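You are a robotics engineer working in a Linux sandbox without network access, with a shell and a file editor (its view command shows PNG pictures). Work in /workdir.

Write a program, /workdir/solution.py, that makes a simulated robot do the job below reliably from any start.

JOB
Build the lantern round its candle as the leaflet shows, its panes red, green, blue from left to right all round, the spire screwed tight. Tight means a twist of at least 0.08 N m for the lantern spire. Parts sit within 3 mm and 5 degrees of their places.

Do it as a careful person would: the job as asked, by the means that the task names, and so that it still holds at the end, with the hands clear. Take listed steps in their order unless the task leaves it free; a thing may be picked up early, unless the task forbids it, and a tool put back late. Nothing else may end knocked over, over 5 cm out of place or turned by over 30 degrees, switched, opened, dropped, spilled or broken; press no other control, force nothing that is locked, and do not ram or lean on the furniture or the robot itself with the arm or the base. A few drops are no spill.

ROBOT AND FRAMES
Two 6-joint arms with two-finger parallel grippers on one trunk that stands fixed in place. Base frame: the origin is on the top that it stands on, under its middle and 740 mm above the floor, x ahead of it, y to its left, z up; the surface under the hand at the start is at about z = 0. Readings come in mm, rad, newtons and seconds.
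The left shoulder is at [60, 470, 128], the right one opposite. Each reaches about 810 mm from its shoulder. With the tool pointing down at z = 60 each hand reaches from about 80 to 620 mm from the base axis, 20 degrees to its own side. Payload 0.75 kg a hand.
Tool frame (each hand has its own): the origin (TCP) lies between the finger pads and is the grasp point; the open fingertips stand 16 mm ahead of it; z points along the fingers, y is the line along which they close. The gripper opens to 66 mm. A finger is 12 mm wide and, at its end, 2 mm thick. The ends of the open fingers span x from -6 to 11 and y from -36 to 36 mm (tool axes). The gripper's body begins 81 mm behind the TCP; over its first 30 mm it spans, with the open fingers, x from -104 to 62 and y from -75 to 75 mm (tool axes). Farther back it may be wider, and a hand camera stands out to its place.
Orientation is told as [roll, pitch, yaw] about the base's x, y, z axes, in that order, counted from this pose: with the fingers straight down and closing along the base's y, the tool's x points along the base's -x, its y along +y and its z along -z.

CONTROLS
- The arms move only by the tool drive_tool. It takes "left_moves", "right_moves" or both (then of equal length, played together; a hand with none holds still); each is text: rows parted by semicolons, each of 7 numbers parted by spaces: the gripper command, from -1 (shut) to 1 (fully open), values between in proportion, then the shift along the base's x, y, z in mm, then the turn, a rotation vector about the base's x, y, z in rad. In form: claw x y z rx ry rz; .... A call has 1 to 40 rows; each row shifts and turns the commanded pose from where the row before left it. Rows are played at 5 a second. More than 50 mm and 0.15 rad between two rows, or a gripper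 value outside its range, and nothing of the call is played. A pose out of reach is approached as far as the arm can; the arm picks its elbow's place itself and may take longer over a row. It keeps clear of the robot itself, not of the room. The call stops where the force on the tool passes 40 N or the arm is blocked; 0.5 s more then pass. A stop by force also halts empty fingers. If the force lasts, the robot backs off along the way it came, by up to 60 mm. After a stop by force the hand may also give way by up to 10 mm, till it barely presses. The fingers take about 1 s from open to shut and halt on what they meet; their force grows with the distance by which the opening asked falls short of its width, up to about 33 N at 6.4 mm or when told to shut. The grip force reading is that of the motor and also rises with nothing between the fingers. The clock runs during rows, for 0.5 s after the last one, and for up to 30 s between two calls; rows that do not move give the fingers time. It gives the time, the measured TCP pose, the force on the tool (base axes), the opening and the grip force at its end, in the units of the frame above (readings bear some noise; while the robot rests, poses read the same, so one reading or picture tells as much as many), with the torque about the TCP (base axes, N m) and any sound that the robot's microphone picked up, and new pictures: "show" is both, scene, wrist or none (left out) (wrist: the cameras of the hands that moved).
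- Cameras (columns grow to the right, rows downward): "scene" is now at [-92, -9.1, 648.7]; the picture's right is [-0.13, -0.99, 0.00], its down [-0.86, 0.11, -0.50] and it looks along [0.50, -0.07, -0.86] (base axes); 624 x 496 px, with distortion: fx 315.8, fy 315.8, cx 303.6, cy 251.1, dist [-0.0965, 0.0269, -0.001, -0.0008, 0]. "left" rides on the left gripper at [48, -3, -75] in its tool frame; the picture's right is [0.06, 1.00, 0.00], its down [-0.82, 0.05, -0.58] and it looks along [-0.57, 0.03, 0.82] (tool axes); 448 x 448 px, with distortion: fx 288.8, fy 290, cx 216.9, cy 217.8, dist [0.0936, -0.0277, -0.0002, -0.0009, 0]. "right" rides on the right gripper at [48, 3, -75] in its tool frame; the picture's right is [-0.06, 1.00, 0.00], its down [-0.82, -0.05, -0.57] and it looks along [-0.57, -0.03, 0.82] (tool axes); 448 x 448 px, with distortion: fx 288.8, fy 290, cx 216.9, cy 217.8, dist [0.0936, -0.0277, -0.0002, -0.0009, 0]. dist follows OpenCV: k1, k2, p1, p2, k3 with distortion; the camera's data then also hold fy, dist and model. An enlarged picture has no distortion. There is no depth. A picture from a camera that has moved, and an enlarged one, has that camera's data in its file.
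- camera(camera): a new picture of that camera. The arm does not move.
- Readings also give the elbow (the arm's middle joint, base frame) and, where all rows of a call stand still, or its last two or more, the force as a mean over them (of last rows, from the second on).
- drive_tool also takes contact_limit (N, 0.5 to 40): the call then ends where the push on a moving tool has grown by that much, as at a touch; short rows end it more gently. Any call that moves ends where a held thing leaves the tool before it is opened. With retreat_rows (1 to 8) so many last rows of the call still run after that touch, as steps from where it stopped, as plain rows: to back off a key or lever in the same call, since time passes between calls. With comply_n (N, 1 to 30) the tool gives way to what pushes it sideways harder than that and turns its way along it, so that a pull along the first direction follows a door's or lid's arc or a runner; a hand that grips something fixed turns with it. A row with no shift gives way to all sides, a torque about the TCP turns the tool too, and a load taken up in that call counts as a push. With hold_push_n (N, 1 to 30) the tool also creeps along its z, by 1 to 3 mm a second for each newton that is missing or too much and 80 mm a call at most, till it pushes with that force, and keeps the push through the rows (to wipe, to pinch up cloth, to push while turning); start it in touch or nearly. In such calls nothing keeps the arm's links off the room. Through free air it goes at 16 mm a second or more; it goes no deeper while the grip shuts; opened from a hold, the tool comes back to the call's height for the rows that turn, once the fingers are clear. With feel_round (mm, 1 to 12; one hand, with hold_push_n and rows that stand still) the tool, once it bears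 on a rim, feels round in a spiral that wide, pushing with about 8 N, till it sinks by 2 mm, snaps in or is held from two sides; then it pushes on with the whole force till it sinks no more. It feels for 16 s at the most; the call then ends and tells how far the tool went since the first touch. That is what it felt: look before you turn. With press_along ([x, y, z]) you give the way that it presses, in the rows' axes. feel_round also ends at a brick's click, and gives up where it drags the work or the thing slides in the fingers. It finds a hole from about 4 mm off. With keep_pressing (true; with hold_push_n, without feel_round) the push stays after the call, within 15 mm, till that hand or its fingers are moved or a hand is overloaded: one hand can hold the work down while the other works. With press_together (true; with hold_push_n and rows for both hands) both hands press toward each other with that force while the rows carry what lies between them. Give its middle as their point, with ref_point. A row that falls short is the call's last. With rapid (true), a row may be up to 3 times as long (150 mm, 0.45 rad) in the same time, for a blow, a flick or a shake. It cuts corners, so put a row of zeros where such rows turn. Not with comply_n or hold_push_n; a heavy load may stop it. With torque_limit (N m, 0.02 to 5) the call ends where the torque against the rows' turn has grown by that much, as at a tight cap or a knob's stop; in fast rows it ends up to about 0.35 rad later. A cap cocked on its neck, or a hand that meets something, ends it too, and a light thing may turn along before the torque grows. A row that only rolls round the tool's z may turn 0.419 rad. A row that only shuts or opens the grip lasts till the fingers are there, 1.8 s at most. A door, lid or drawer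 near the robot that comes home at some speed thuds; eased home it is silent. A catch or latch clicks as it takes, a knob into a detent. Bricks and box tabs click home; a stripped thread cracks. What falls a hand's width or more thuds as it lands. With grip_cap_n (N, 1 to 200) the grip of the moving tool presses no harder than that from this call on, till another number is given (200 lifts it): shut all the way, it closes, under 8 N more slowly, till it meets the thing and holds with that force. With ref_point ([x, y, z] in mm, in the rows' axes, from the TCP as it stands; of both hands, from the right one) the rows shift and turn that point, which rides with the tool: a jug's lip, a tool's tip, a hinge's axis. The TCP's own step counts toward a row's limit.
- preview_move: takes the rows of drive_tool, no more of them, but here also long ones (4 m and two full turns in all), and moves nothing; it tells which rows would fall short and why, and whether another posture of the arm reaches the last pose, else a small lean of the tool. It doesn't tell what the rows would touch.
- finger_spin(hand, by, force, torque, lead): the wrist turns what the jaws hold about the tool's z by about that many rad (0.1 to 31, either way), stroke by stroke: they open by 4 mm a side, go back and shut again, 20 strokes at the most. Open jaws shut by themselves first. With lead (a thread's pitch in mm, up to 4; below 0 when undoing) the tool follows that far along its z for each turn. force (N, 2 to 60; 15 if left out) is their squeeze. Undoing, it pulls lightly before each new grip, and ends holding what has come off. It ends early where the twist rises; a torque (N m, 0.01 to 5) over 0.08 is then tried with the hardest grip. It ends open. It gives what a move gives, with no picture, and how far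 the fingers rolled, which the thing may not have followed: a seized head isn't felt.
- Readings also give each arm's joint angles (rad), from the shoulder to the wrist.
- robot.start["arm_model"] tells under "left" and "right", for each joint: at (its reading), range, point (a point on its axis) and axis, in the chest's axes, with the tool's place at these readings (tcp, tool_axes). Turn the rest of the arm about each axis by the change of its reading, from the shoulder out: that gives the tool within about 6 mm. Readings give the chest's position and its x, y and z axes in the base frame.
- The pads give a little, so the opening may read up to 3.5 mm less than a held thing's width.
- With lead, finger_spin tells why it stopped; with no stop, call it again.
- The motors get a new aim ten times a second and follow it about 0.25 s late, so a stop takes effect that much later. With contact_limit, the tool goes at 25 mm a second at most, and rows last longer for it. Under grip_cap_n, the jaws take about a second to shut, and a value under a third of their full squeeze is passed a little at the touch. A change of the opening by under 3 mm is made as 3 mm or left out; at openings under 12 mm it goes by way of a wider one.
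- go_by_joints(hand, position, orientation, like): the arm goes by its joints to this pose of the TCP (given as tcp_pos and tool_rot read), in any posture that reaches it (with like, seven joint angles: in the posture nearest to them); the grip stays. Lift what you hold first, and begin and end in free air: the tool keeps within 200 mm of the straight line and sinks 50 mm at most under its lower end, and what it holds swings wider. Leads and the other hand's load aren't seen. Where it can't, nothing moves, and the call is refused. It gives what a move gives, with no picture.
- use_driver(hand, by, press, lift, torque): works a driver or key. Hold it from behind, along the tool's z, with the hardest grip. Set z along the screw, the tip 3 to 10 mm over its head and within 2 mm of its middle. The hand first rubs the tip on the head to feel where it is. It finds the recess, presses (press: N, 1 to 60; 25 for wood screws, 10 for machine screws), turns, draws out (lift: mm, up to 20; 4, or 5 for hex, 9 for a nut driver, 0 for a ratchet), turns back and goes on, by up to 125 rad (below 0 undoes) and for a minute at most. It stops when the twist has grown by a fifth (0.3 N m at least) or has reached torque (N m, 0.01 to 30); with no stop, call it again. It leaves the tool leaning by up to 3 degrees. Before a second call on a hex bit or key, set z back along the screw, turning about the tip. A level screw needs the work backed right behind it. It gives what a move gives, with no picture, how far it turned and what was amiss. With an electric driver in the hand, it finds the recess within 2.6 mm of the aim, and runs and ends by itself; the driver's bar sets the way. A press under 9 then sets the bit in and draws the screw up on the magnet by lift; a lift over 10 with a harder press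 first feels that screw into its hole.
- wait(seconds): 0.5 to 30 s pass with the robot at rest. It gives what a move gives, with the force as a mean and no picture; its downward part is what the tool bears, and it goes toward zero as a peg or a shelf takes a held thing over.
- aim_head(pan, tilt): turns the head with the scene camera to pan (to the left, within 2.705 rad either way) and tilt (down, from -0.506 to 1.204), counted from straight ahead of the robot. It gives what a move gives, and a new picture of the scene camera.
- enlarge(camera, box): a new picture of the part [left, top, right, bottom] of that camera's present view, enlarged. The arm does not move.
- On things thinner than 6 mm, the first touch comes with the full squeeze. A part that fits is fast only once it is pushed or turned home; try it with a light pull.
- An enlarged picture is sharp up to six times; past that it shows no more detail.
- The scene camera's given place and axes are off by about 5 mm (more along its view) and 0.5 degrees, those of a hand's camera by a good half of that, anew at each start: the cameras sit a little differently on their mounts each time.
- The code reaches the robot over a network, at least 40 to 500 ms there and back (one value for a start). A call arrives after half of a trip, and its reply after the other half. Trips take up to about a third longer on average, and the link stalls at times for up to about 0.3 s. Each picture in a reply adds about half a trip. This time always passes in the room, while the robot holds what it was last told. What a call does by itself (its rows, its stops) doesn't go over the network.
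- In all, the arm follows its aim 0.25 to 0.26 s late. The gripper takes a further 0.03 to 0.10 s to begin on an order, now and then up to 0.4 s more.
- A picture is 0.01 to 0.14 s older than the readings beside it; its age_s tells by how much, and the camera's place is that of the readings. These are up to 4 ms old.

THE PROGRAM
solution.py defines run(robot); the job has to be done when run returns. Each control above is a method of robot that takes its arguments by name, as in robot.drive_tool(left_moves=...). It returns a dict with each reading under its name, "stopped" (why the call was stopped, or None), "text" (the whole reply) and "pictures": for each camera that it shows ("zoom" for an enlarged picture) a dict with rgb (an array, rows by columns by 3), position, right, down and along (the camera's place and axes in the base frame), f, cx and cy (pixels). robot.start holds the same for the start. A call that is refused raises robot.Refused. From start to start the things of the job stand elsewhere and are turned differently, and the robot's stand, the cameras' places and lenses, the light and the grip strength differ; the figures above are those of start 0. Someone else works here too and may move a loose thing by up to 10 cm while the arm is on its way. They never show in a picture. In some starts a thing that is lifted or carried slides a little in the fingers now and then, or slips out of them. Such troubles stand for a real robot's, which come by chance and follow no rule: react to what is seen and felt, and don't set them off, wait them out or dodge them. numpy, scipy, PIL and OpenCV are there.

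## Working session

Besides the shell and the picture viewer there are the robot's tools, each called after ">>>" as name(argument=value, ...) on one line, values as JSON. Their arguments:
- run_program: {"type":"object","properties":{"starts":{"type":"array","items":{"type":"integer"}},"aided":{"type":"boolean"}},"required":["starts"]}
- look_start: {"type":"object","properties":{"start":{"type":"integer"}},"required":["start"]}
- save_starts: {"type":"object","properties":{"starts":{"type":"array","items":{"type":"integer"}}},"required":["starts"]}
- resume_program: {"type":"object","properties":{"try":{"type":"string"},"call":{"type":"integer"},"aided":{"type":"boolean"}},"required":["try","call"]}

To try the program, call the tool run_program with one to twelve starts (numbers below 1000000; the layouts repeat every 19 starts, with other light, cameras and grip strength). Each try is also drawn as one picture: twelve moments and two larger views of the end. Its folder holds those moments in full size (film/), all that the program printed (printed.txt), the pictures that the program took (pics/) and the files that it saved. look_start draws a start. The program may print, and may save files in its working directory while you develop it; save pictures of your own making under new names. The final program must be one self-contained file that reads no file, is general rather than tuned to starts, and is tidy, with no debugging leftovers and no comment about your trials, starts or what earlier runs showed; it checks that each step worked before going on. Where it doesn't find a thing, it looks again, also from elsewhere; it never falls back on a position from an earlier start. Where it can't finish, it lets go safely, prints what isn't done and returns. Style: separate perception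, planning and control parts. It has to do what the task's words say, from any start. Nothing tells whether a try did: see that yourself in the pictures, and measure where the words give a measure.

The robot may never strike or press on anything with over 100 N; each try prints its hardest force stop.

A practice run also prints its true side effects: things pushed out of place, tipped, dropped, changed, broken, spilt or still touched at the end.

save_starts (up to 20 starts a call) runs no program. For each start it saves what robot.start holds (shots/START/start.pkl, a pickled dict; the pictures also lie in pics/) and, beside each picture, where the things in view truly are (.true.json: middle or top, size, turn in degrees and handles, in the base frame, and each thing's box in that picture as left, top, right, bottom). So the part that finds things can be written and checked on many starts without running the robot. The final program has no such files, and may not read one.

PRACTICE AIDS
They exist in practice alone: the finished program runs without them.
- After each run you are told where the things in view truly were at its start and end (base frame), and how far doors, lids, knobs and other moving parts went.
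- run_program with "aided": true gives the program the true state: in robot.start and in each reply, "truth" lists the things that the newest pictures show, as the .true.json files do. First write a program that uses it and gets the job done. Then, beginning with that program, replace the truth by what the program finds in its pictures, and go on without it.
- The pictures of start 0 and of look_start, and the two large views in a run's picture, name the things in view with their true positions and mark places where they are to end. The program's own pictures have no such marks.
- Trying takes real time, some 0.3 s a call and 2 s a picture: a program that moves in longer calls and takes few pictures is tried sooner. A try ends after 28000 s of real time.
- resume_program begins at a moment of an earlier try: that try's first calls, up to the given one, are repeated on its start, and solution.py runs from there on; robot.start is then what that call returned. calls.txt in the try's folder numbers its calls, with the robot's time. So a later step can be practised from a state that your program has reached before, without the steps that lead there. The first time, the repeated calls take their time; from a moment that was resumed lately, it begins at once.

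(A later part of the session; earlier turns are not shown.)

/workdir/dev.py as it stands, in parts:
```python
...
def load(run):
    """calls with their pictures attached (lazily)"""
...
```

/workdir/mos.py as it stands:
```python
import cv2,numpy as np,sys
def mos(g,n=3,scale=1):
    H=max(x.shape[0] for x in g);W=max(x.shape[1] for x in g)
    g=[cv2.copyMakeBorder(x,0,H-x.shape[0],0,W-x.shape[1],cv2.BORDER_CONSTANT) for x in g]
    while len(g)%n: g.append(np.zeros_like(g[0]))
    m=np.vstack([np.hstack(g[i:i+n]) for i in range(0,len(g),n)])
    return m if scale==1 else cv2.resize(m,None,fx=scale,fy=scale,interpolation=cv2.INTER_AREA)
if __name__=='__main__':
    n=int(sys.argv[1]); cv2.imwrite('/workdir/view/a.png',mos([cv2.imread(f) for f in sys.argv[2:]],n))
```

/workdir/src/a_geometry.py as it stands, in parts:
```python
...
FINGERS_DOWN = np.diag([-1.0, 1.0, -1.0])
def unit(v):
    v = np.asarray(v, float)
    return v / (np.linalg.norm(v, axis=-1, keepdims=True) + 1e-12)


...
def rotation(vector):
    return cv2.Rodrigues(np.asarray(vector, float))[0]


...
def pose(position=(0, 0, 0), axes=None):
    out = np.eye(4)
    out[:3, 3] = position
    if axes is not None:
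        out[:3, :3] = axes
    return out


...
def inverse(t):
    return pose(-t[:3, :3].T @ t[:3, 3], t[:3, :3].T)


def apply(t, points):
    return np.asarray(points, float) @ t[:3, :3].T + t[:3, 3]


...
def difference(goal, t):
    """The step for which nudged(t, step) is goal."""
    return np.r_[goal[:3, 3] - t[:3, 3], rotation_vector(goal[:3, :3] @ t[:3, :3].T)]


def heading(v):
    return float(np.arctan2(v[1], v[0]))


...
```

View /workdir/view/a.png

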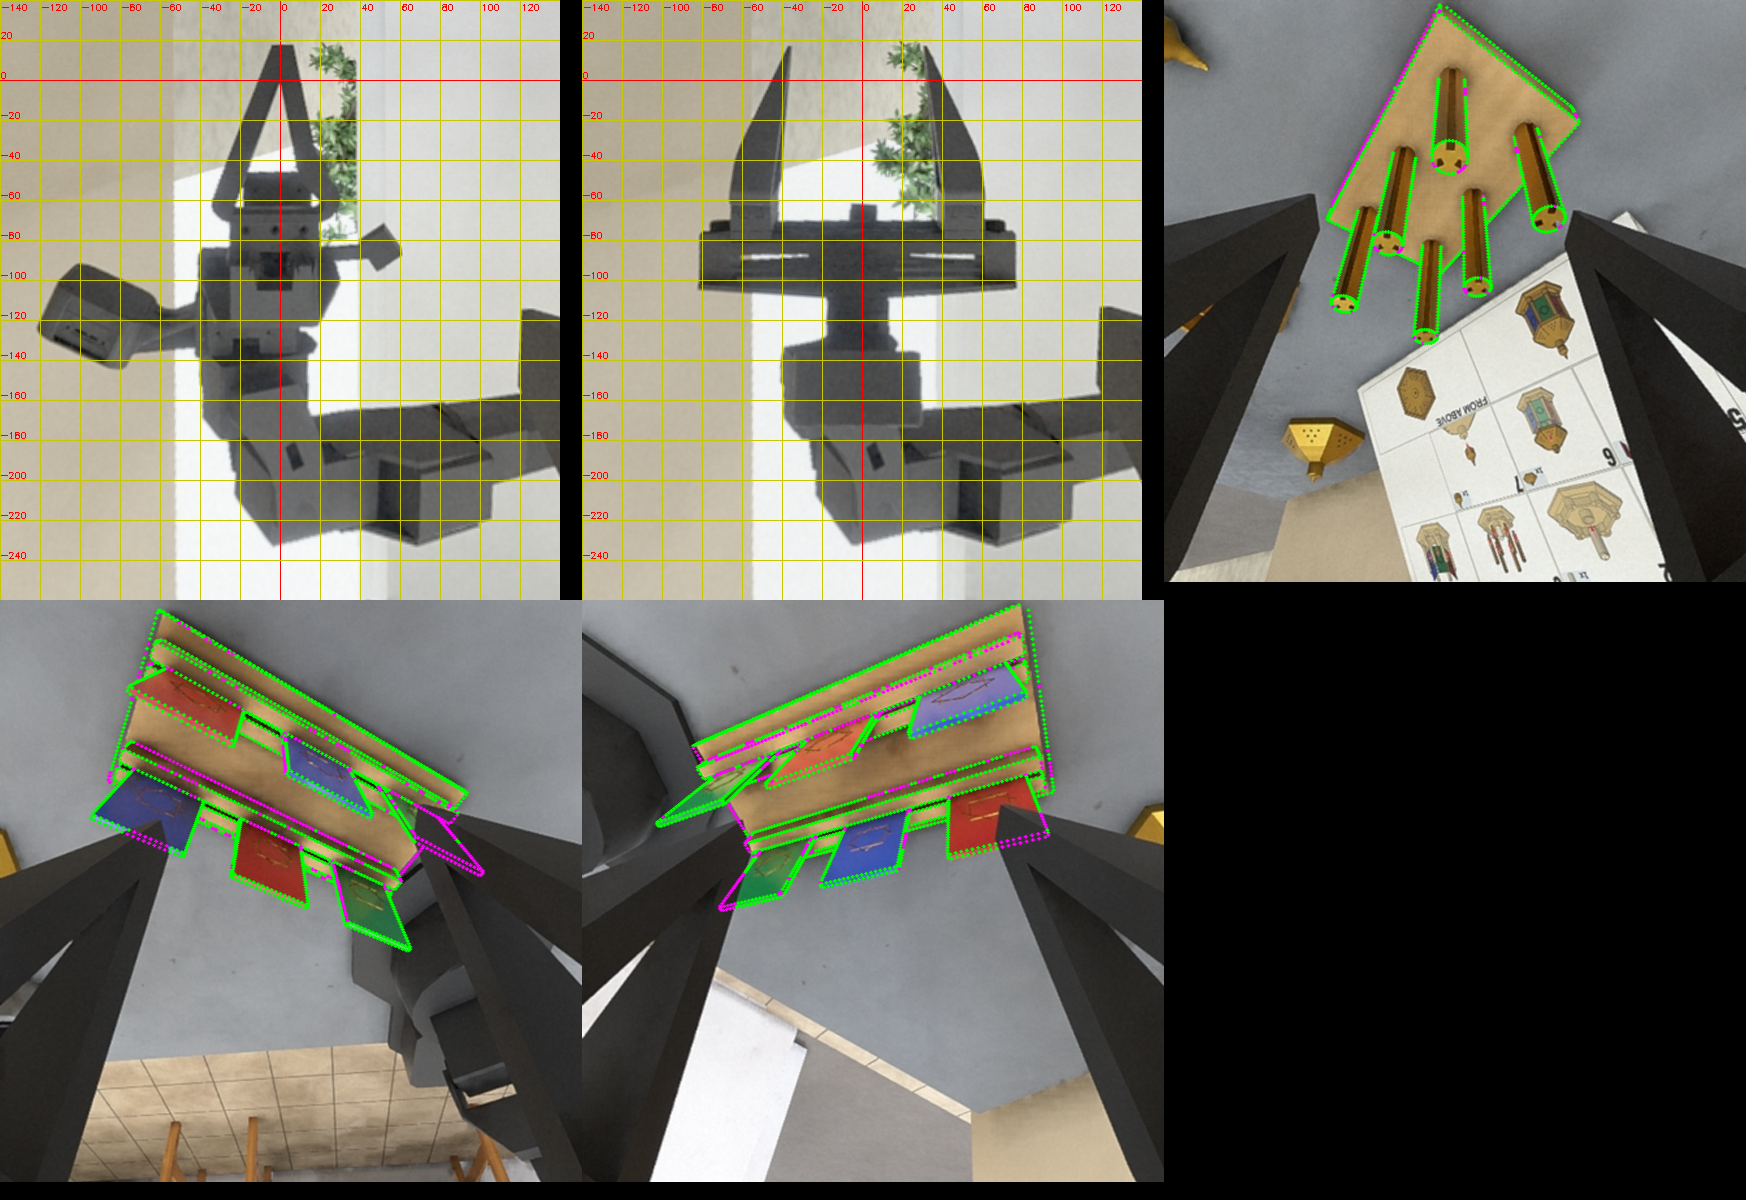

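```bash
cd /workdir
cat > src/g_kin.py <<'E'
from a_geometry import *
# =============================================================================
# Control: the arms' kinematics
# =============================================================================

JOINTS = [0, 1, 3, 4, 5, 6]
LEVER = np.array([1, 1, 1, 200, 200, 200.0])


def tool_pose(position, angles):
    return pose(position, Rotation.from_euler("xyz", angles).as_matrix() @ FINGERS_DOWN)


class Chain:
    """The six joints of one arm: waist, shoulder, elbow and a wrist whose three axes meet."""

    def __init__(self, start, side):
        model = start["arm_model"][side]
        chest = pose(start["chest position"], np.array(start["chest axes"], float).T)
        self.limits = np.array(model["range"])[JOINTS]
        self.points = apply(chest, np.array(model["point"])[JOINTS])
        self.axes = unit(np.array(model["axis"])[JOINTS]) @ chest[:3, :3].T
        self.tool = chest @ pose(model["tcp"], Rotation.from_matrix(np.array(model["tool_axes"]).T).as_matrix())
        self.tool, self.points, self.axes = self.frames(-np.array(model["at"])[JOINTS])
        self.shoulder = self.points[1]
        self.wrist_in_tool = apply(inverse(self.tool), self.points[4])

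    def frames(self, q):
        """The tool's pose, and a point on the axis and the axis of each joint."""
        moved = np.eye(4)
        points, axes = [], []
        for point, axis, angle in zip(self.points, self.axes, q):
            points.append(apply(moved, point))
            axes.append(moved[:3, :3] @ axis)
            about = rotation(axis * angle)
            moved = moved @ pose(point - about @ point, about)
        return moved @ self.tool, np.array(points), np.array(axes)

    def forward(self, q):
        return self.frames(q)[0]

    def jacobian(self, q):
        tool, points, axes = self.frames(q)
        return np.vstack([np.cross(axes, tool[:3, 3] - points).T, axes.T])

    def step(self, q, error):
        """The change of the joint angles that moves the tool by a small error."""
        jacobian = self.jacobian(q) * LEVER[:, None]
        return np.linalg.solve(jacobian.T @ jacobian + np.eye(6), jacobian.T @ (error * LEVER))

    def stretch(self, tool):
        """How far the wrist is from the shoulder."""
        return np.linalg.norm(apply(tool, self.wrist_in_tool) - self.shoulder)

    def solve(self, tool):
        """The joint angles for a pose, with the elbow up and the forearm rolled least; or None."""
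        upper, fore = self.points[2] - self.shoulder, self.points[4] - self.points[2]
        wrist = apply(tool, self.wrist_in_tool) - self.shoulder
        a, b, c = np.linalg.norm([upper, fore, wrist], axis=1)
        if not abs(a - b) < c < a + b:
            return None
        upper_rise = np.arctan2(wrist[2], np.hypot(*wrist[:2])) + np.arccos((a * a + c * c - b * b) / (2 * a * c))
        fore_rise = upper_rise - np.arccos((c * c - a * a - b * b) / (2 * a * b))
        q0 = -heading(wrist)
        q1 = np.arctan2(upper[2], upper[0]) - upper_rise
        q2 = np.arctan2(fore[2], fore[0]) - fore_rise - q1
        frame = np.c_[self.axes[3], self.axes[4], np.cross(self.axes[3], self.axes[4])]
        forearm = rotation(self.axes[0] * q0) @ rotation(self.axes[1] * (q1 + q2))
        m = frame.T @ forearm.T @ tool[:3, :3] @ self.tool[:3, :3].T @ frame
        sign = 1.0 if m[2, 0] < 0 else -1.0
        return np.array([q0, q1, q2, np.arctan2(sign * m[1, 0], -sign * m[2, 0]),
                         sign * np.arccos(np.clip(m[0, 0], -1, 1)), np.arctan2(sign * m[0, 1], sign * m[0, 2])])
E
python3 - <<'E'
from dev import *
from g_kin import *
import time
rng=np.random.default_rng(0)
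for k in (0,5):
    st=pickle.load(open(f'shots/{k}/start.pkl','rb'))
    for side in('left','right'):
        ch=Chain(st,side); 
        if k==0: print(ch.points.round(1).tolist(),ch.axes.round(3).tolist(),ch.wrist_in_tool)
        E=[];t=time.time()
        for i in range(300):
            q=rng.uniform([-1.5,-0.3,0.4,-1.5,-1.5,-3],[1.5,1,1.8,1.5,2.1,3]); T=ch.forward(q); s=ch.solve(T)
            if abs(q[4])>0.1: E.append(np.r_[np.abs(s-q).max(),np.abs(difference(ch.forward(s),T)*LEVER).max()])
        print(np.percentile(E,[50,97],axis=0).tolist(),(time.time()-t)/300)
print([ (round(np.linalg.norm(ch.frames(np.array([0,0,a,0,0,0]))[1][4]-ch.shoulder),1),a) for a in (0.035,0.25,0.4,0.5,0.6,0.8)])
E
```

```text
[[60.1, 470.0, 80.0], [60.1, 470.0, 128.0], [119.6, 470.0, 428.1], [119.6, 470.0, 628.1], [119.6, 470.0, 728.1], [119.5, 470.0, 832.9]] [[0.0, 0.0, -1.0], [-0.0, 1.0, 0.0], [-0.0, 1.0, -0.0], [0.0, 0.0, -1.0], [-0.0, 1.0, 0.0], [0.0, -0.0, -1.0]] [  -0.11   -0.02 -199.82]
[[0.00015511558297892636, 0.046273614898439064], [0.000943432780946939, 0.08294875648877166]] 0.0003823963801066081
[[60.1, -470.0, 80.0], [60.1, -470.0, 128.0], [119.7, -470.0, 428.0], [119.6, -470.0, 628.0], [119.6, -470.0, 728.0], [119.6, -470.0, 832.8]] [[0.0, 0.0, 1.0], [-0.0, 1.0, 0.0], [-0.0, 1.0, 0.0], [-0.0, 0.0, 1.0], [0.0, 1.0, 0.0], [-0.0, -0.0, 1.0]] [  -0.06   -0.06 -199.81]
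[[2.062351165362636, 497.13813108187], [4.869711959110677, 1041.8676327541693]] 0.0003782073656717936
[[0.0005409929303916705, 0.16029046815998527], [0.002660150319784141, 0.2491016165603395]] 0.0004342985153198242
[[2.3215401603259798, 503.5403000508868], [4.968912886135058, 1034.7833587449286]] 0.00041071176528930666
[(np.float64(604.0), 0.035), (np.float64(605.7), 0.25), (np.float64(602.8), 0.4), (np.float64(598.9), 0.5), (np.float64(593.6), 0.6), (np.float64(578.5), 0.8)]
```

```bash
cd /workdir && ls -la . src
```

```text
.:
total 400
drwxr-xr-x  9 agent agent   4096 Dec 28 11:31 .
drwxr-xr-x 22 root  root    4096 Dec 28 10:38 ..
drwxr-xr-x  2 agent agent   4096 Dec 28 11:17 __pycache__
-rw-r--r--  1 agent agent   4598 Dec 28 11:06 dev.py
-rw-r--r--  1 agent agent   3986 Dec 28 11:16 exp.py
-rw-r--r--  1 agent agent 278846 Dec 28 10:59 id5.pkl
-rw-r--r--  1 agent agent   2943 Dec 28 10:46 lab.py
-rw-r--r--  1 agent agent   2192 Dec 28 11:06 m_fing.py
-rw-r--r--  1 agent agent   1805 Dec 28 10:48 m_foot.py
-rw-r--r--  1 agent agent   3055 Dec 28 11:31 m_more.py
-rw-r--r--  1 agent agent   1355 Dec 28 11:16 m_peg.py
-rw-r--r--  1 agent agent   2913 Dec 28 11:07 m_rack.py
-rw-r--r--  1 agent agent   3344 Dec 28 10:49 m_rest.py
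-rw-r--r--  1 agent agent    545 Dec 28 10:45 mos.py
drwxr-xr-x  2 agent agent   4096 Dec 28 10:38 pics
-rw-r--r--  1 agent agent    665 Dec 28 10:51 rec.py
drwxr-xr-x 16 agent agent   4096 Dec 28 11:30 runs
drwxr-xr-x 21 agent agent   4096 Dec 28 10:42 shots
-rw-r--r--  1 agent agent   1335 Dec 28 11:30 solution.py
drwxr-xr-x  3 agent agent   4096 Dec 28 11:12 src
drwxr-xr-x  3 agent agent   4096 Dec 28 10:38 start0
-rw-r--r--  1 agent agent    978 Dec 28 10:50 t1.py
-rw-r--r--  1 agent agent   1273 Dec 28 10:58 t2.py
-rw-r--r--  1 agent agent    598 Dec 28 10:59 t3.py
-rw-r--r--  1 agent agent   2401 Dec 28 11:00 t4.py
-rw-r--r--  1 agent agent    875 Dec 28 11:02 t5.py
-rw-r--r--  1 agent agent   1562 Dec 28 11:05 t6.py
-rw-r--r--  1 agent agent    698 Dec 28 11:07 t7.py
drwxr-xr-x  2 agent agent   4096 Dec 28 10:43 view

src:
total 60
drwxr-xr-x 3 agent agent 4096 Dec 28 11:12 .
drwxr-xr-x 9 agent agent 4096 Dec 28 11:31 ..
drwxr-xr-x 2 agent agent 4096 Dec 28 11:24 __pycache__
-rw-r--r-- 1 agent agent 2246 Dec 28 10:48 a_geometry.py
-rw-r--r-- 1 agent agent 4849 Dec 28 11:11 b_shape.py
-rw-r--r-- 1 agent agent 4879 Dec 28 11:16 c_parts.py
-rw-r--r-- 1 agent agent 9811 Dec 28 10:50 d_fit.py
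-rw-r--r-- 1 agent agent 1457 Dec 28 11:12 f_calibration.py
-rw-r--r-- 1 agent agent 3564 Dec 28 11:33 g_kin.py
-rw-r--r-- 1 agent agent 7616 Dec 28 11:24 h_arm.py
```

```bash
cd /workdir && cat src/a_geometry.py src/b_shape.py src/c_parts.py
```

```text
import cv2
import numpy as np
from scipy.spatial import ConvexHull
from scipy.spatial.transform import Rotation

# =============================================================================
# Geometry: poses are 4 x 4 matrices, lengths are mm, angles are rad
# =============================================================================

EX, EY, EZ = np.eye(3)
DEG = np.pi / 180
SIXTH = np.pi / 3
FINGERS_DOWN = np.diag([-1.0, 1.0, -1.0])


def unit(v):
    v = np.asarray(v, float)
    return v / (np.linalg.norm(v, axis=-1, keepdims=True) + 1e-12)


def wrap(angle, period=2 * np.pi):
    return (angle + period / 2) % period - period / 2


def polar(radius, angle, z=0.0):
    return np.stack(np.broadcast_arrays(radius * np.cos(angle), radius * np.sin(angle), z), -1)


def rotation(vector):
    return cv2.Rodrigues(np.asarray(vector, float))[0]


def rotation_vector(matrix):
    return Rotation.from_matrix(matrix[:3, :3]).as_rotvec()


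def pose(position=(0, 0, 0), axes=None):
    out = np.eye(4)
    out[:3, 3] = position
    if axes is not None:
        out[:3, :3] = axes
    return out


def shift(x=0.0, y=0.0, z=0.0):
    return pose((x, y, z))


def turn(axis, angle):
    return pose(axes=rotation(np.asarray(axis, float) * angle))


def upright(position, yaw):
    return pose(position, rotation(EZ * yaw))


def inverse(t):
    return pose(-t[:3, :3].T @ t[:3, 3], t[:3, :3].T)


def apply(t, points):
    return np.asarray(points, float) @ t[:3, :3].T + t[:3, 3]


def nudged(t, step):
    """The pose shifted by step[:3] and turned about its own origin by step[3:]."""
    return pose(t[:3, 3] + step[:3], rotation(step[3:]) @ t[:3, :3])


def difference(goal, t):
    """The step for which nudged(t, step) is goal."""
    return np.r_[goal[:3, 3] - t[:3, 3], rotation_vector(goal[:3, :3] @ t[:3, :3].T)]


def heading(v):
    return float(np.arctan2(v[1], v[0]))


def lean(t):
    """The angle between the pose's z axis and the vertical."""
    return float(np.arccos(np.clip(t[2, 2], -1, 1)))


def turn_between(a, b):
    """The shortest rotation that takes direction a to direction b."""
    a, b = unit(a), unit(b)
    axis = np.cross(a, b)
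    return rotation(unit(axis) * np.arctan2(np.linalg.norm(axis), a @ b))
from a_geometry import *
# =============================================================================
# Perception: models of the things, as edges to look for and solids that hide them
# =============================================================================


class Shape:
    def __init__(self, spacing=2.0):
        self.spacing = spacing
        self.points = np.zeros((0, 3))
        self.tangents = np.zeros((0, 3))
        self.weights = np.zeros(0)
        self.cones = []
        self.solids = []

    def _add(self, points, tangents, weight):
        self.points = np.vstack([self.points, points])
        self.tangents = np.vstack([self.tangents, np.broadcast_to(tangents, points.shape)])
        self.weights = np.r_[self.weights, np.full(len(points), weight)]

    def _fractions(self, length, spacing):
        count = max(2, int(length / (spacing or self.spacing) + 0.37))
        return (np.arange(count) + 0.5) / count

    def line(self, a, b, weight=1.0, spacing=None):
        a, b = np.asarray(a, float), np.asarray(b, float)
        along = self._fractions(np.linalg.norm(b - a), spacing)
        self._add(a + along[:, None] * (b - a), unit(b - a), weight)

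    def loop(self, corners, weight=1.0, spacing=None):
        for a, b in zip(corners, np.roll(corners, -1, 0)):
            self.line(a, b, weight, spacing)

    def arc(self, centre, radius, start=0.0, end=2 * np.pi, weight=1.0, spacing=None):
        angles = start + (end - start) * self._fractions(radius * (end - start), spacing)
        self._add(np.asarray(centre) + polar(radius, angles), polar(1, angles + np.pi / 2), weight)

    def hull(self, corners):
        """Adds the convex hull of the corners as a solid."""
        corners = np.asarray(corners, float)
        planes = np.unique(np.round(ConvexHull(corners).equations, 5), axis=0)
        middle = corners.mean(0)
        self.solids.append((planes, middle, np.linalg.norm(corners - middle, axis=1).max()))

    def box(self, low, high, weight=1.0, spacing=None):
        corners = box_corners(low, high)
        for a in range(8):
            for bit in (1, 2, 4):
                if weight and not a & bit:
                    self.line(corners[a], corners[a | bit], weight, spacing)
        self.hull(corners)

    def cone(self, xy, z0, r0, z1, r1, weight=1.0, spacing=None):
        """Adds a round solid with an axis along z; its outline depends on the view."""
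        centre = np.array([xy[0], xy[1], 0.0])
        if weight:
            along = self._fractions(np.hypot(z1 - z0, r1 - r0), spacing)
            self.cones.append((centre, z0 + along * (z1 - z0), r0 + along * (r1 - r0),
                               (r1 - r0) / (z1 - z0), weight))
        angles = np.arange(20) * np.pi / 10
        self.hull(centre + np.vstack([polar(r0, angles, z0), polar(r1, angles, z1)]))

    def edges(self, eye):
        """Points, tangents and weights of all edges as seen from eye, hidden ones included."""
        points, tangents, weights = [self.points], [self.tangents], [self.weights]
        for centre, z, r, slope, weight in self.cones:
            e = eye - centre
            cosine = (r[0] + slope * (e[2] - z[0])) / (np.hypot(e[0], e[1]) + 1e-9)
            if abs(cosine) < 0.97:
                for side in (-1, 1):
                    angle = heading(e) + side * np.arccos(cosine)
                    points.append(centre + polar(r, angle, z))
                    tangents.append(np.tile(unit(polar(slope, angle, 1.0)), (len(z), 1)))
                    weights.append(np.full(len(z), weight))
        return np.vstack(points), np.vstack(tangents), np.concatenate(weights)

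    def hides(self, eye, points, margin):
        """Which points lie behind the solids, when these are grown by margin."""
        hidden = np.zeros(len(points), bool)
        rays = points - eye
        length2 = (rays ** 2).sum(1)
        for planes, middle, radius in self.solids:
            nearest = np.clip(rays @ (middle - eye) / length2, 0, 1)
            miss = np.linalg.norm(eye + nearest[:, None] * rays - middle, axis=1)
            near = np.flatnonzero((miss < radius + abs(margin)) & ~hidden)
            if not len(near):
                continue
            rate = rays[near] @ planes[:, :3].T
            rate[np.abs(rate) < 1e-9] = 1e-9
            crossing = -(planes[:, :3] @ eye + planes[:, 3] - margin) / rate
            enter = np.where(rate < 0, crossing, 0).max(1)
            leave = np.where(rate > 0, crossing, 1).min(1)
            hidden[near] = np.maximum(enter, 0) < np.minimum(leave, 1)
        return hidden


def hexagon(radius, z):
    return polar(radius, np.arange(6) * SIXTH, z)


def box_corners(low, high):
    return np.array([[x, y, z] for x in (low[0], high[0]) for y in (low[1], high[1])
                     for z in (low[2], high[2])], float)
from b_shape import *
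# =============================================================================
# Perception: the parts of the lantern
# =============================================================================

RING_RADIUS = 60.0
FOOT_TOP = 33.0


def foot_shape():
    """Origin under the middle; a socket lies on the x axis."""
    shape = Shape(2.5)
    tiers = [hexagon(88, 0), hexagon(88, 7), hexagon(78, 16)]
    for tier in tiers:
        shape.loop(tier)
    shape.hull(np.vstack(tiers))
    for k in range(6):
        angle = k * SIXTH
        socket = polar(RING_RADIUS, angle, FOOT_TOP)
        shape.loop(socket + polar(7.45, angle + np.pi + np.arange(3) * 2 * SIXTH), spacing=1.2)
        shape.arc(socket, 10.8, angle - 1.7, angle + 1.7, weight=0.3)
        shape.cone(socket, 16, 11, FOOT_TOP, 11, weight=0.5)
        wall = turn(EZ, angle + SIXTH / 2) @ shift(RING_RADIUS * np.cos(SIXTH / 2))
        for x in (-2.8, 2.8):
            shape.line(*apply(wall, [[x, -18, FOOT_TOP], [x, 18, FOOT_TOP]]), weight=0.5)
        shape.hull(apply(wall, box_corners((-2.8, -25, 16), (2.8, 25, FOOT_TOP))))
    shape.arc((0, 0, FOOT_TOP), 14.45)
    shape.arc((0, 0, FOOT_TOP), 11.4)
    shape.cone((0, 0), 16, 14.45, FOOT_TOP, 14.45)
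    return shape


POST_RADIUS, POST_LENGTH, PEG_LENGTH = 7.92, 112.0, 16.0
GROOVE_HALF_WIDTH, GROOVE_FLOOR = 1.9, 3.5


def post_shape():
    """Origin under the peg; a groove faces along x."""
    shape = Shape(1.0)
    gap = np.arcsin(GROOVE_HALF_WIDTH / POST_RADIUS)
    lip, floor = POST_RADIUS * np.cos(gap), GROOVE_FLOOR
    for k in range(3):
        angle = k * 2 * SIXTH
        for z in (PEG_LENGTH, POST_LENGTH):
            shape.arc((0, 0, z), POST_RADIUS, angle + gap, angle + 2 * SIXTH - gap)
        groove = apply(turn(EZ, angle), [[x, y * GROOVE_HALF_WIDTH, POST_LENGTH]
                                         for x, y in ((lip, -1), (floor, -1), (floor, 1), (lip, 1))])
        for a, b in zip(groove, groove[1:]):
            shape.line(a, b)
        for corner in groove[[0, 3]]:
            shape.line(corner, corner - (POST_LENGTH - PEG_LENGTH) * EZ, spacing=3)
    shape.cone((0, 0), PEG_LENGTH, POST_RADIUS, POST_LENGTH, POST_RADIUS, spacing=3)
    peg = [np.vstack([apply(turn(EZ, k * 2 * SIXTH), [[-corner, flat, z], [-corner, -flat, z]]) for k in range(3)])
           for z, corner, flat in ((0, 3.5, 0.1), (3, 5.95, 0.65), (PEG_LENGTH, 5.95, 0.65))]
    shape.loop(peg[1], spacing=0.7)
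    shape.hull(np.vstack(peg))
    return shape


PANE_WIDTH, PANE_THICKNESS, PANE_HEIGHT = 52.0, 3.0, 94.0


def pane_shape():
    """Origin under the middle; x runs along the width."""
    shape = Shape(1.5)
    shape.box((-PANE_WIDTH / 2, -PANE_THICKNESS / 2, 0), (PANE_WIDTH / 2, PANE_THICKNESS / 2, PANE_HEIGHT))
    return shape


def turned_shape(profile, spacing):
    """A round part from its profile, which lists heights and radii."""
    shape = Shape(spacing)
    for (z0, r0), (z1, r1) in zip(profile, profile[1:]):
        shape.cone((0, 0), z0, r0, z1, r1)
    for z, radius in profile:
        shape.arc((0, 0, z), radius)
    return shape


CANDLE_PROFILE = [(0, 11), (58, 11), (60, 9)]
SPIRE_PROFILE = [(0, 10), (4, 14), (17, 14), (24, 5.8), (42, 1.5)]
ROOF_PROFILE = [(0, 73.5), (12, 73.5), (37, 44), (51.5, 14)]
KNOB_RADIUS, KNOB_TOP, STUD_RADIUS, STUD_TOP = 12.5, 70.5, 2.5, 80.0


def roof_shape():
    """Origin under the middle; a corner lies on the x axis."""
    shape = Shape(2.5)
    tiers = [hexagon(radius, z) for z, radius in ROOF_PROFILE]
    for tier in tiers:
        shape.loop(tier)
    for lower, upper in zip(tiers, tiers[1:]):
        for a, b in zip(lower, upper):
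            shape.line(a, b)
    shape.hull(np.vstack(tiers))
    for z0, z1, radius in ((ROOF_PROFILE[-1][0], KNOB_TOP, KNOB_RADIUS), (KNOB_TOP, STUD_TOP, STUD_RADIUS)):
        shape.cone((0, 0), z0, radius, z1, radius, spacing=1.2)
        shape.arc((0, 0, z1), radius, spacing=1.2)
    return shape


def gripper_shape(width):
    """The fingers at this opening, in the tool's frame."""
    shape = Shape(1.0)
    for side in (-1, 1):
        def place(points):
            return (np.asarray(points, float) + (0, width / 2, 0)) * (1, side, 1)
        shape.line(*place([[8.04, 2.3, 16], [14.3, 15.5, -15]]))
        shape.line(*place([[8.04, 0, 16], [-1.85, 0, 16]]), spacing=0.7)
        shape.line(*place([[-1.85, 0, 16], [-13, 3, -15]]))
        sections = ((16, -1.85, 8.04, 2.3), (-15, -13, 14.3, 15.5), (-55, -27, 23, 30))
        shape.hull(place([[x, y, z] for z, low, high, thick in sections for x in (low, high) for y in (0.3, thick)]))
        shape.hull(place(box_corners((-30, 4, -85), (29, 45, -43))))
    return shape


FOOT, POST, PANE, ROOF = foot_shape(), post_shape(), pane_shape(), roof_shape()
CANDLE, SPIRE = turned_shape(CANDLE_PROFILE, 1.2), turned_shape(SPIRE_PROFILE, 0.8)
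```

```bash
cd /workdir && cat src/d_fit.py src/f_calibration.py
```

```text
from b_shape import *
# =============================================================================
# Perception: fitting a model to the edges in pictures
# =============================================================================


LINEAR_LIGHT = ((np.arange(256) / 255) ** 2.2).astype(np.float32)
FAINT_EDGE, CLEAR_EDGE = 0.02, 0.08


class View:
    """A picture without distortion, and the pose of its camera in some frame."""

    def __init__(self, picture, camera=None):
        rgb = np.ascontiguousarray(picture["rgb"])
        self.f, self.cx, self.cy = picture["f"], picture["cx"], picture["cy"]
        if picture.get("dist") is not None:
            lens = np.array([[self.f, 0, self.cx], [0, picture["fy"], self.cy], [0, 0, 1]])
            plain = np.array([[self.f, 0, self.cx], [0, self.f, self.cy], [0, 0, 1]])
            maps = cv2.initUndistortRectifyMap(lens, np.asarray(picture["dist"], float), None, plain,
                                               rgb.shape[1::-1], cv2.CV_32FC1)
            rgb = cv2.remap(rgb, *maps, cv2.INTER_CUBIC, borderMode=cv2.BORDER_REPLICATE)
        self.rgb = rgb
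        self.size = np.array(rgb.shape[1::-1])
        self.light = cv2.GaussianBlur(LINEAR_LIGHT[rgb], (0, 0), 0.7)
        self.place(reported_camera(picture) if camera is None else camera)

    def place(self, camera):
        self.camera = camera
        self.eye = camera[:3, 3]

    def project(self, points):
        local = (np.asarray(points, float) - self.eye) @ self.camera[:3, :3]
        return local[..., :2] / np.maximum(local[..., 2:], 1.0) * self.f + (self.cx, self.cy)

    def rays(self, pixels):
        flat = (np.asarray(pixels, float) - (self.cx, self.cy)) / self.f
        return unit(np.concatenate([flat, np.ones_like(flat[..., :1])], -1)) @ self.camera[:3, :3].T

    def at_height(self, pixels, z):
        rays = self.rays(pixels)
        return self.eye + rays * (z - self.eye[2]) / rays[..., 2:]

    def contains(self, pixels, border=3):
        return ((pixels >= border) & (pixels <= self.size - 1 - border)).all(-1)

    def sample(self, pixels):
        pixels = pixels.astype(np.float32)
        return cv2.remap(self.light, pixels[..., 0], pixels[..., 1], cv2.INTER_LINEAR,
                         borderMode=cv2.BORDER_REPLICATE)


def reported_camera(picture):
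    axes = np.array([picture["right"], picture["down"], picture["along"]], float).T
    return pose(picture["position"], Rotation.from_matrix(axes).as_matrix())


class Outline:
    """The edges of a shape that a view shows, and the steps of colour found near them."""

    def __init__(self, view, shape, where, screens=()):
        self.view = view
        eye = apply(inverse(where), view.eye)
        points, tangents, weights = shape.edges(eye)
        placed = apply(where, points)
        pixels = view.project(placed)
        along = view.project(apply(where, points + 0.1 * tangents)) - pixels
        scale = view.f / np.linalg.norm(placed - view.eye, axis=1)
        keep = view.contains(pixels) & (np.linalg.norm(along, axis=1) > 0.015 * scale)
        keep[keep] = ~shape.hides(eye, points[keep], -0.12)
        for screen, screen_pose, margin in screens:
            local = inverse(screen_pose)
            keep[keep] = ~screen.hides(apply(local, view.eye), apply(local, placed[keep]), margin)
        self.keep = keep
        self.points, self.weights = points[keep], weights[keep]
        self.pixels, self.scale = pixels[keep], scale[keep]
        self.along = unit(along[keep])
        self.normals = self.along[:, ::-1] * (1, -1)

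    def search(self, reach):
        """Keeps the clearest few steps of colour within reach pixels of each edge point."""
        reach = int(np.clip(np.ceil(reach), 2, 40))
        across = np.arange(-reach - 2, reach + 3)
        line = self.pixels[:, None] + across[None, :, None] * self.normals[:, None]
        colours = sum(self.view.sample(line + side * self.along[:, None]) for side in (-1.5, 0, 1.5)) / 3
        slope = np.linalg.norm(colours[:, 2:] - colours[:, :-2], axis=2) / 2
        before, middle, after = slope[:, :-2], slope[:, 1:-1], slope[:, 2:]
        contrast = middle / (colours[:, 2:-2].max(2) + 0.03)
        peaks = np.where((middle >= before) & (middle > after), contrast, 0)
        best = np.argsort(-peaks, axis=1)[:, :4]
        before, middle, after, peaks = (np.take_along_axis(a, best, 1) for a in (before, middle, after, peaks))
        fine = 0.5 * (before - after) / np.minimum(before - 2 * middle + after, -1e-9)
        self.offsets = best - reach + np.clip(fine, -0.5, 0.5)
        self.strength = np.clip((peaks - FAINT_EDGE) / (CLEAR_EDGE - FAINT_EDGE), 0, 1)

    def match(self, where, tolerance):
        """Residuals in pixels, their trust (0 to 1) and their derivatives by a step of the pose."""
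        view = self.view
        placed = apply(where, self.points)
        moved = ((view.project(placed) - self.pixels) * self.normals).sum(1)
        gaps = self.offsets - moved[:, None]
        trust = self.strength * np.clip(1 - (gaps / tolerance) ** 2, 0, 1) ** 2
        best = trust.argmax(1)[:, None]
        local = (placed - view.eye) @ view.camera[:3, :3]
        depthwise = -(self.normals * local[:, :2]).sum(1) / local[:, 2]
        by_shift = np.c_[self.normals, depthwise] * (view.f / local[:, 2:]) @ view.camera[:3, :3].T
        jacobian = np.c_[by_shift, np.cross(placed - where[:3, 3], by_shift)]
        return np.take_along_axis(gaps, best, 1)[:, 0], np.take_along_axis(trust, best, 1)[:, 0], jacobian


class Fit:
    """A fitted pose, with the share and the number of edge points that bear it out."""

    def __init__(self, where, support, count, information):
        self.pose, self.support, self.count, self.information = where, support, count, information


def spread(shift_mm, turn_rad, axes=np.eye(3)):
    """The information matrix of a pose with these standard deviations along and about the axes."""
    out = np.zeros((6, 6))
    for k, sigma in ((0, shift_mm), (3, turn_rad)):
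        out[k:k + 3, k:k + 3] = axes @ np.diag(np.broadcast_to(sigma, 3) ** -2.0) @ axes.T
    return out


def fit(views, shape, guess, prior, reach, screens=(), anchor=None):
    """Refines a pose whose edges lie within reach mm of those in the views."""
    where = guess
    anchor = guess if anchor is None else anchor
    result = Fit(guess, 0.0, 0, prior)
    for stage in (reach, 0.5 * reach, 0.2 * reach, 0.0):
        outlines = [o for o in (Outline(v, shape, where, screens) for v in views) if len(o.points)]
        if not outlines:
            return result
        tolerances = [max(1.5, stage * np.median(o.scale)) for o in outlines]
        for outline, tolerance in zip(outlines, tolerances):
            outline.search(tolerance)
        for _ in range(4):
            information, pull = prior.copy(), prior @ difference(anchor, where)
            agree = total = count = 0.0
            for outline, tolerance in zip(outlines, tolerances):
                gaps, trust, jacobian = outline.match(where, tolerance)
                weights = trust * outline.weights / (0.5 * tolerance) ** 2
                information += jacobian.T @ (jacobian * weights[:, None])
                pull += jacobian.T @ (weights * gaps)
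                agree += outline.weights @ (trust > 0.15)
                total += outline.weights.sum()
                count += (trust > 0.15).sum()
            where = nudged(where, np.linalg.solve(information, pull))
        result = Fit(where, agree / total, int(count), information)
    return result


def edge_maps(view, shrink):
    """For each of twelve directions, how clearly each pixel lies on an edge with that normal."""
    small = cv2.resize(view.rgb, None, fx=1 / shrink, fy=1 / shrink, interpolation=cv2.INTER_AREA)
    small = cv2.GaussianBlur(small.astype(np.float32), (0, 0), 0.6)
    gx, gy = (cv2.Sobel(small, cv2.CV_32F, *order) / 8 for order in ((1, 0), (0, 1)))
    xx, yy, xy = (gx * gx).sum(2), (gy * gy).sum(2), (gx * gy).sum(2)
    normal = 0.5 * np.arctan2(2 * xy, xx - yy)
    clear = np.clip(np.sqrt(xx + yy) / (small.max(2) + 60) / 0.05 - 0.2, 0, 1)
    maps = [clear * np.cos(normal - k * np.pi / 12) ** 8 for k in range(12)]
    return np.array([cv2.GaussianBlur(m - 0.3 * clear, (0, 0), 0.7) for m in maps])


def best_guesses(view, shape, guesses, reach, screens=(), grain=1.0, count=1):
    """Slides each guess across the view by up to reach mm; gives those that meet the most edges."""
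    distance = np.linalg.norm(apply(guesses[0], shape.points.mean(0)) - view.eye)
    shrink = max(1.0, grain * view.f / distance)
    steps = int(np.ceil(reach * view.f / distance / shrink))
    maps = np.pad(edge_maps(view, shrink), ((0, 0), (steps + 2,) * 2, (steps + 2,) * 2))
    side = 2 * steps + 1
    ranked = []
    for guess in guesses:
        outline = Outline(view, shape, guess, screens)
        if len(outline.points) < 10:
            continue
        cells = np.round((outline.pixels + 0.5) / shrink - 0.5).astype(int) + 2
        bins = np.round(np.arctan2(outline.normals[:, 1], outline.normals[:, 0]) * 12 / np.pi).astype(int) % 12
        score = np.zeros((side, side), np.float32)
        for (column, row), k, weight in zip(cells, bins, outline.weights):
            score += weight * maps[k, row:row + side, column:column + side]
        row, column = np.unravel_index(score.argmax(), score.shape)
        middle = outline.pixels.mean(0)
        rays = view.rays([middle, middle + shrink * np.array([column - steps, row - steps])])
        swing = turn_between(*rays)
        ranked.append((score.max() / (outline.weights.sum() + 10), pose(view.eye - swing @ view.eye, swing) @ guess))
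    ranked.sort(key=lambda entry: -entry[0])
    return [where for _, where in ranked[:count]]
from h_arm import *
from scipy.optimize import least_squares
# =============================================================================
# Perception: where the hand and its camera truly are
# =============================================================================


def camera_mount(view, width):
    """The camera's pose in the tool's frame, from a view of the fingers placed at the nominal one."""
    fingers = gripper_shape(width)
    fingers.solids = []
    guesses = best_guesses(view, fingers, [np.eye(4)], 8, grain=0.6)
    found = fit([view], fingers, guesses[0], spread(2.5, 0.003), 4, anchor=np.eye(4))
    return inverse(found.pose) @ view.camera, found.support


def joint_offsets(arm, sightings, foot):
    """The offsets of the joint readings with which all sightings of the foot agree.

    A sighting holds the readings and the foot's pose in the camera's frame.
    Also gives the foot's pose and the worst misfit in mm.
    """
    def foot_pose(x):
        return nudged(foot, np.r_[x[6:8], 0, 0, 0, x[8]])

    def misfits(x):
        return np.array([difference(arm.chain.forward(q + x[:6]) @ arm.mount @ seen, foot_pose(x)) * LEVER
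                         for q, seen in sightings])

    doubt = np.array([0.02, 0.02, 0.03, 0.04, 0.04, 0.06, 6.0, 6.0, 0.03])
    x = least_squares(lambda x: np.r_[misfits(x).ravel() / 0.6, x / doubt], np.zeros(9), x_scale=doubt).x
    return x[:6], foot_pose(x), np.abs(misfits(x)).max()
```

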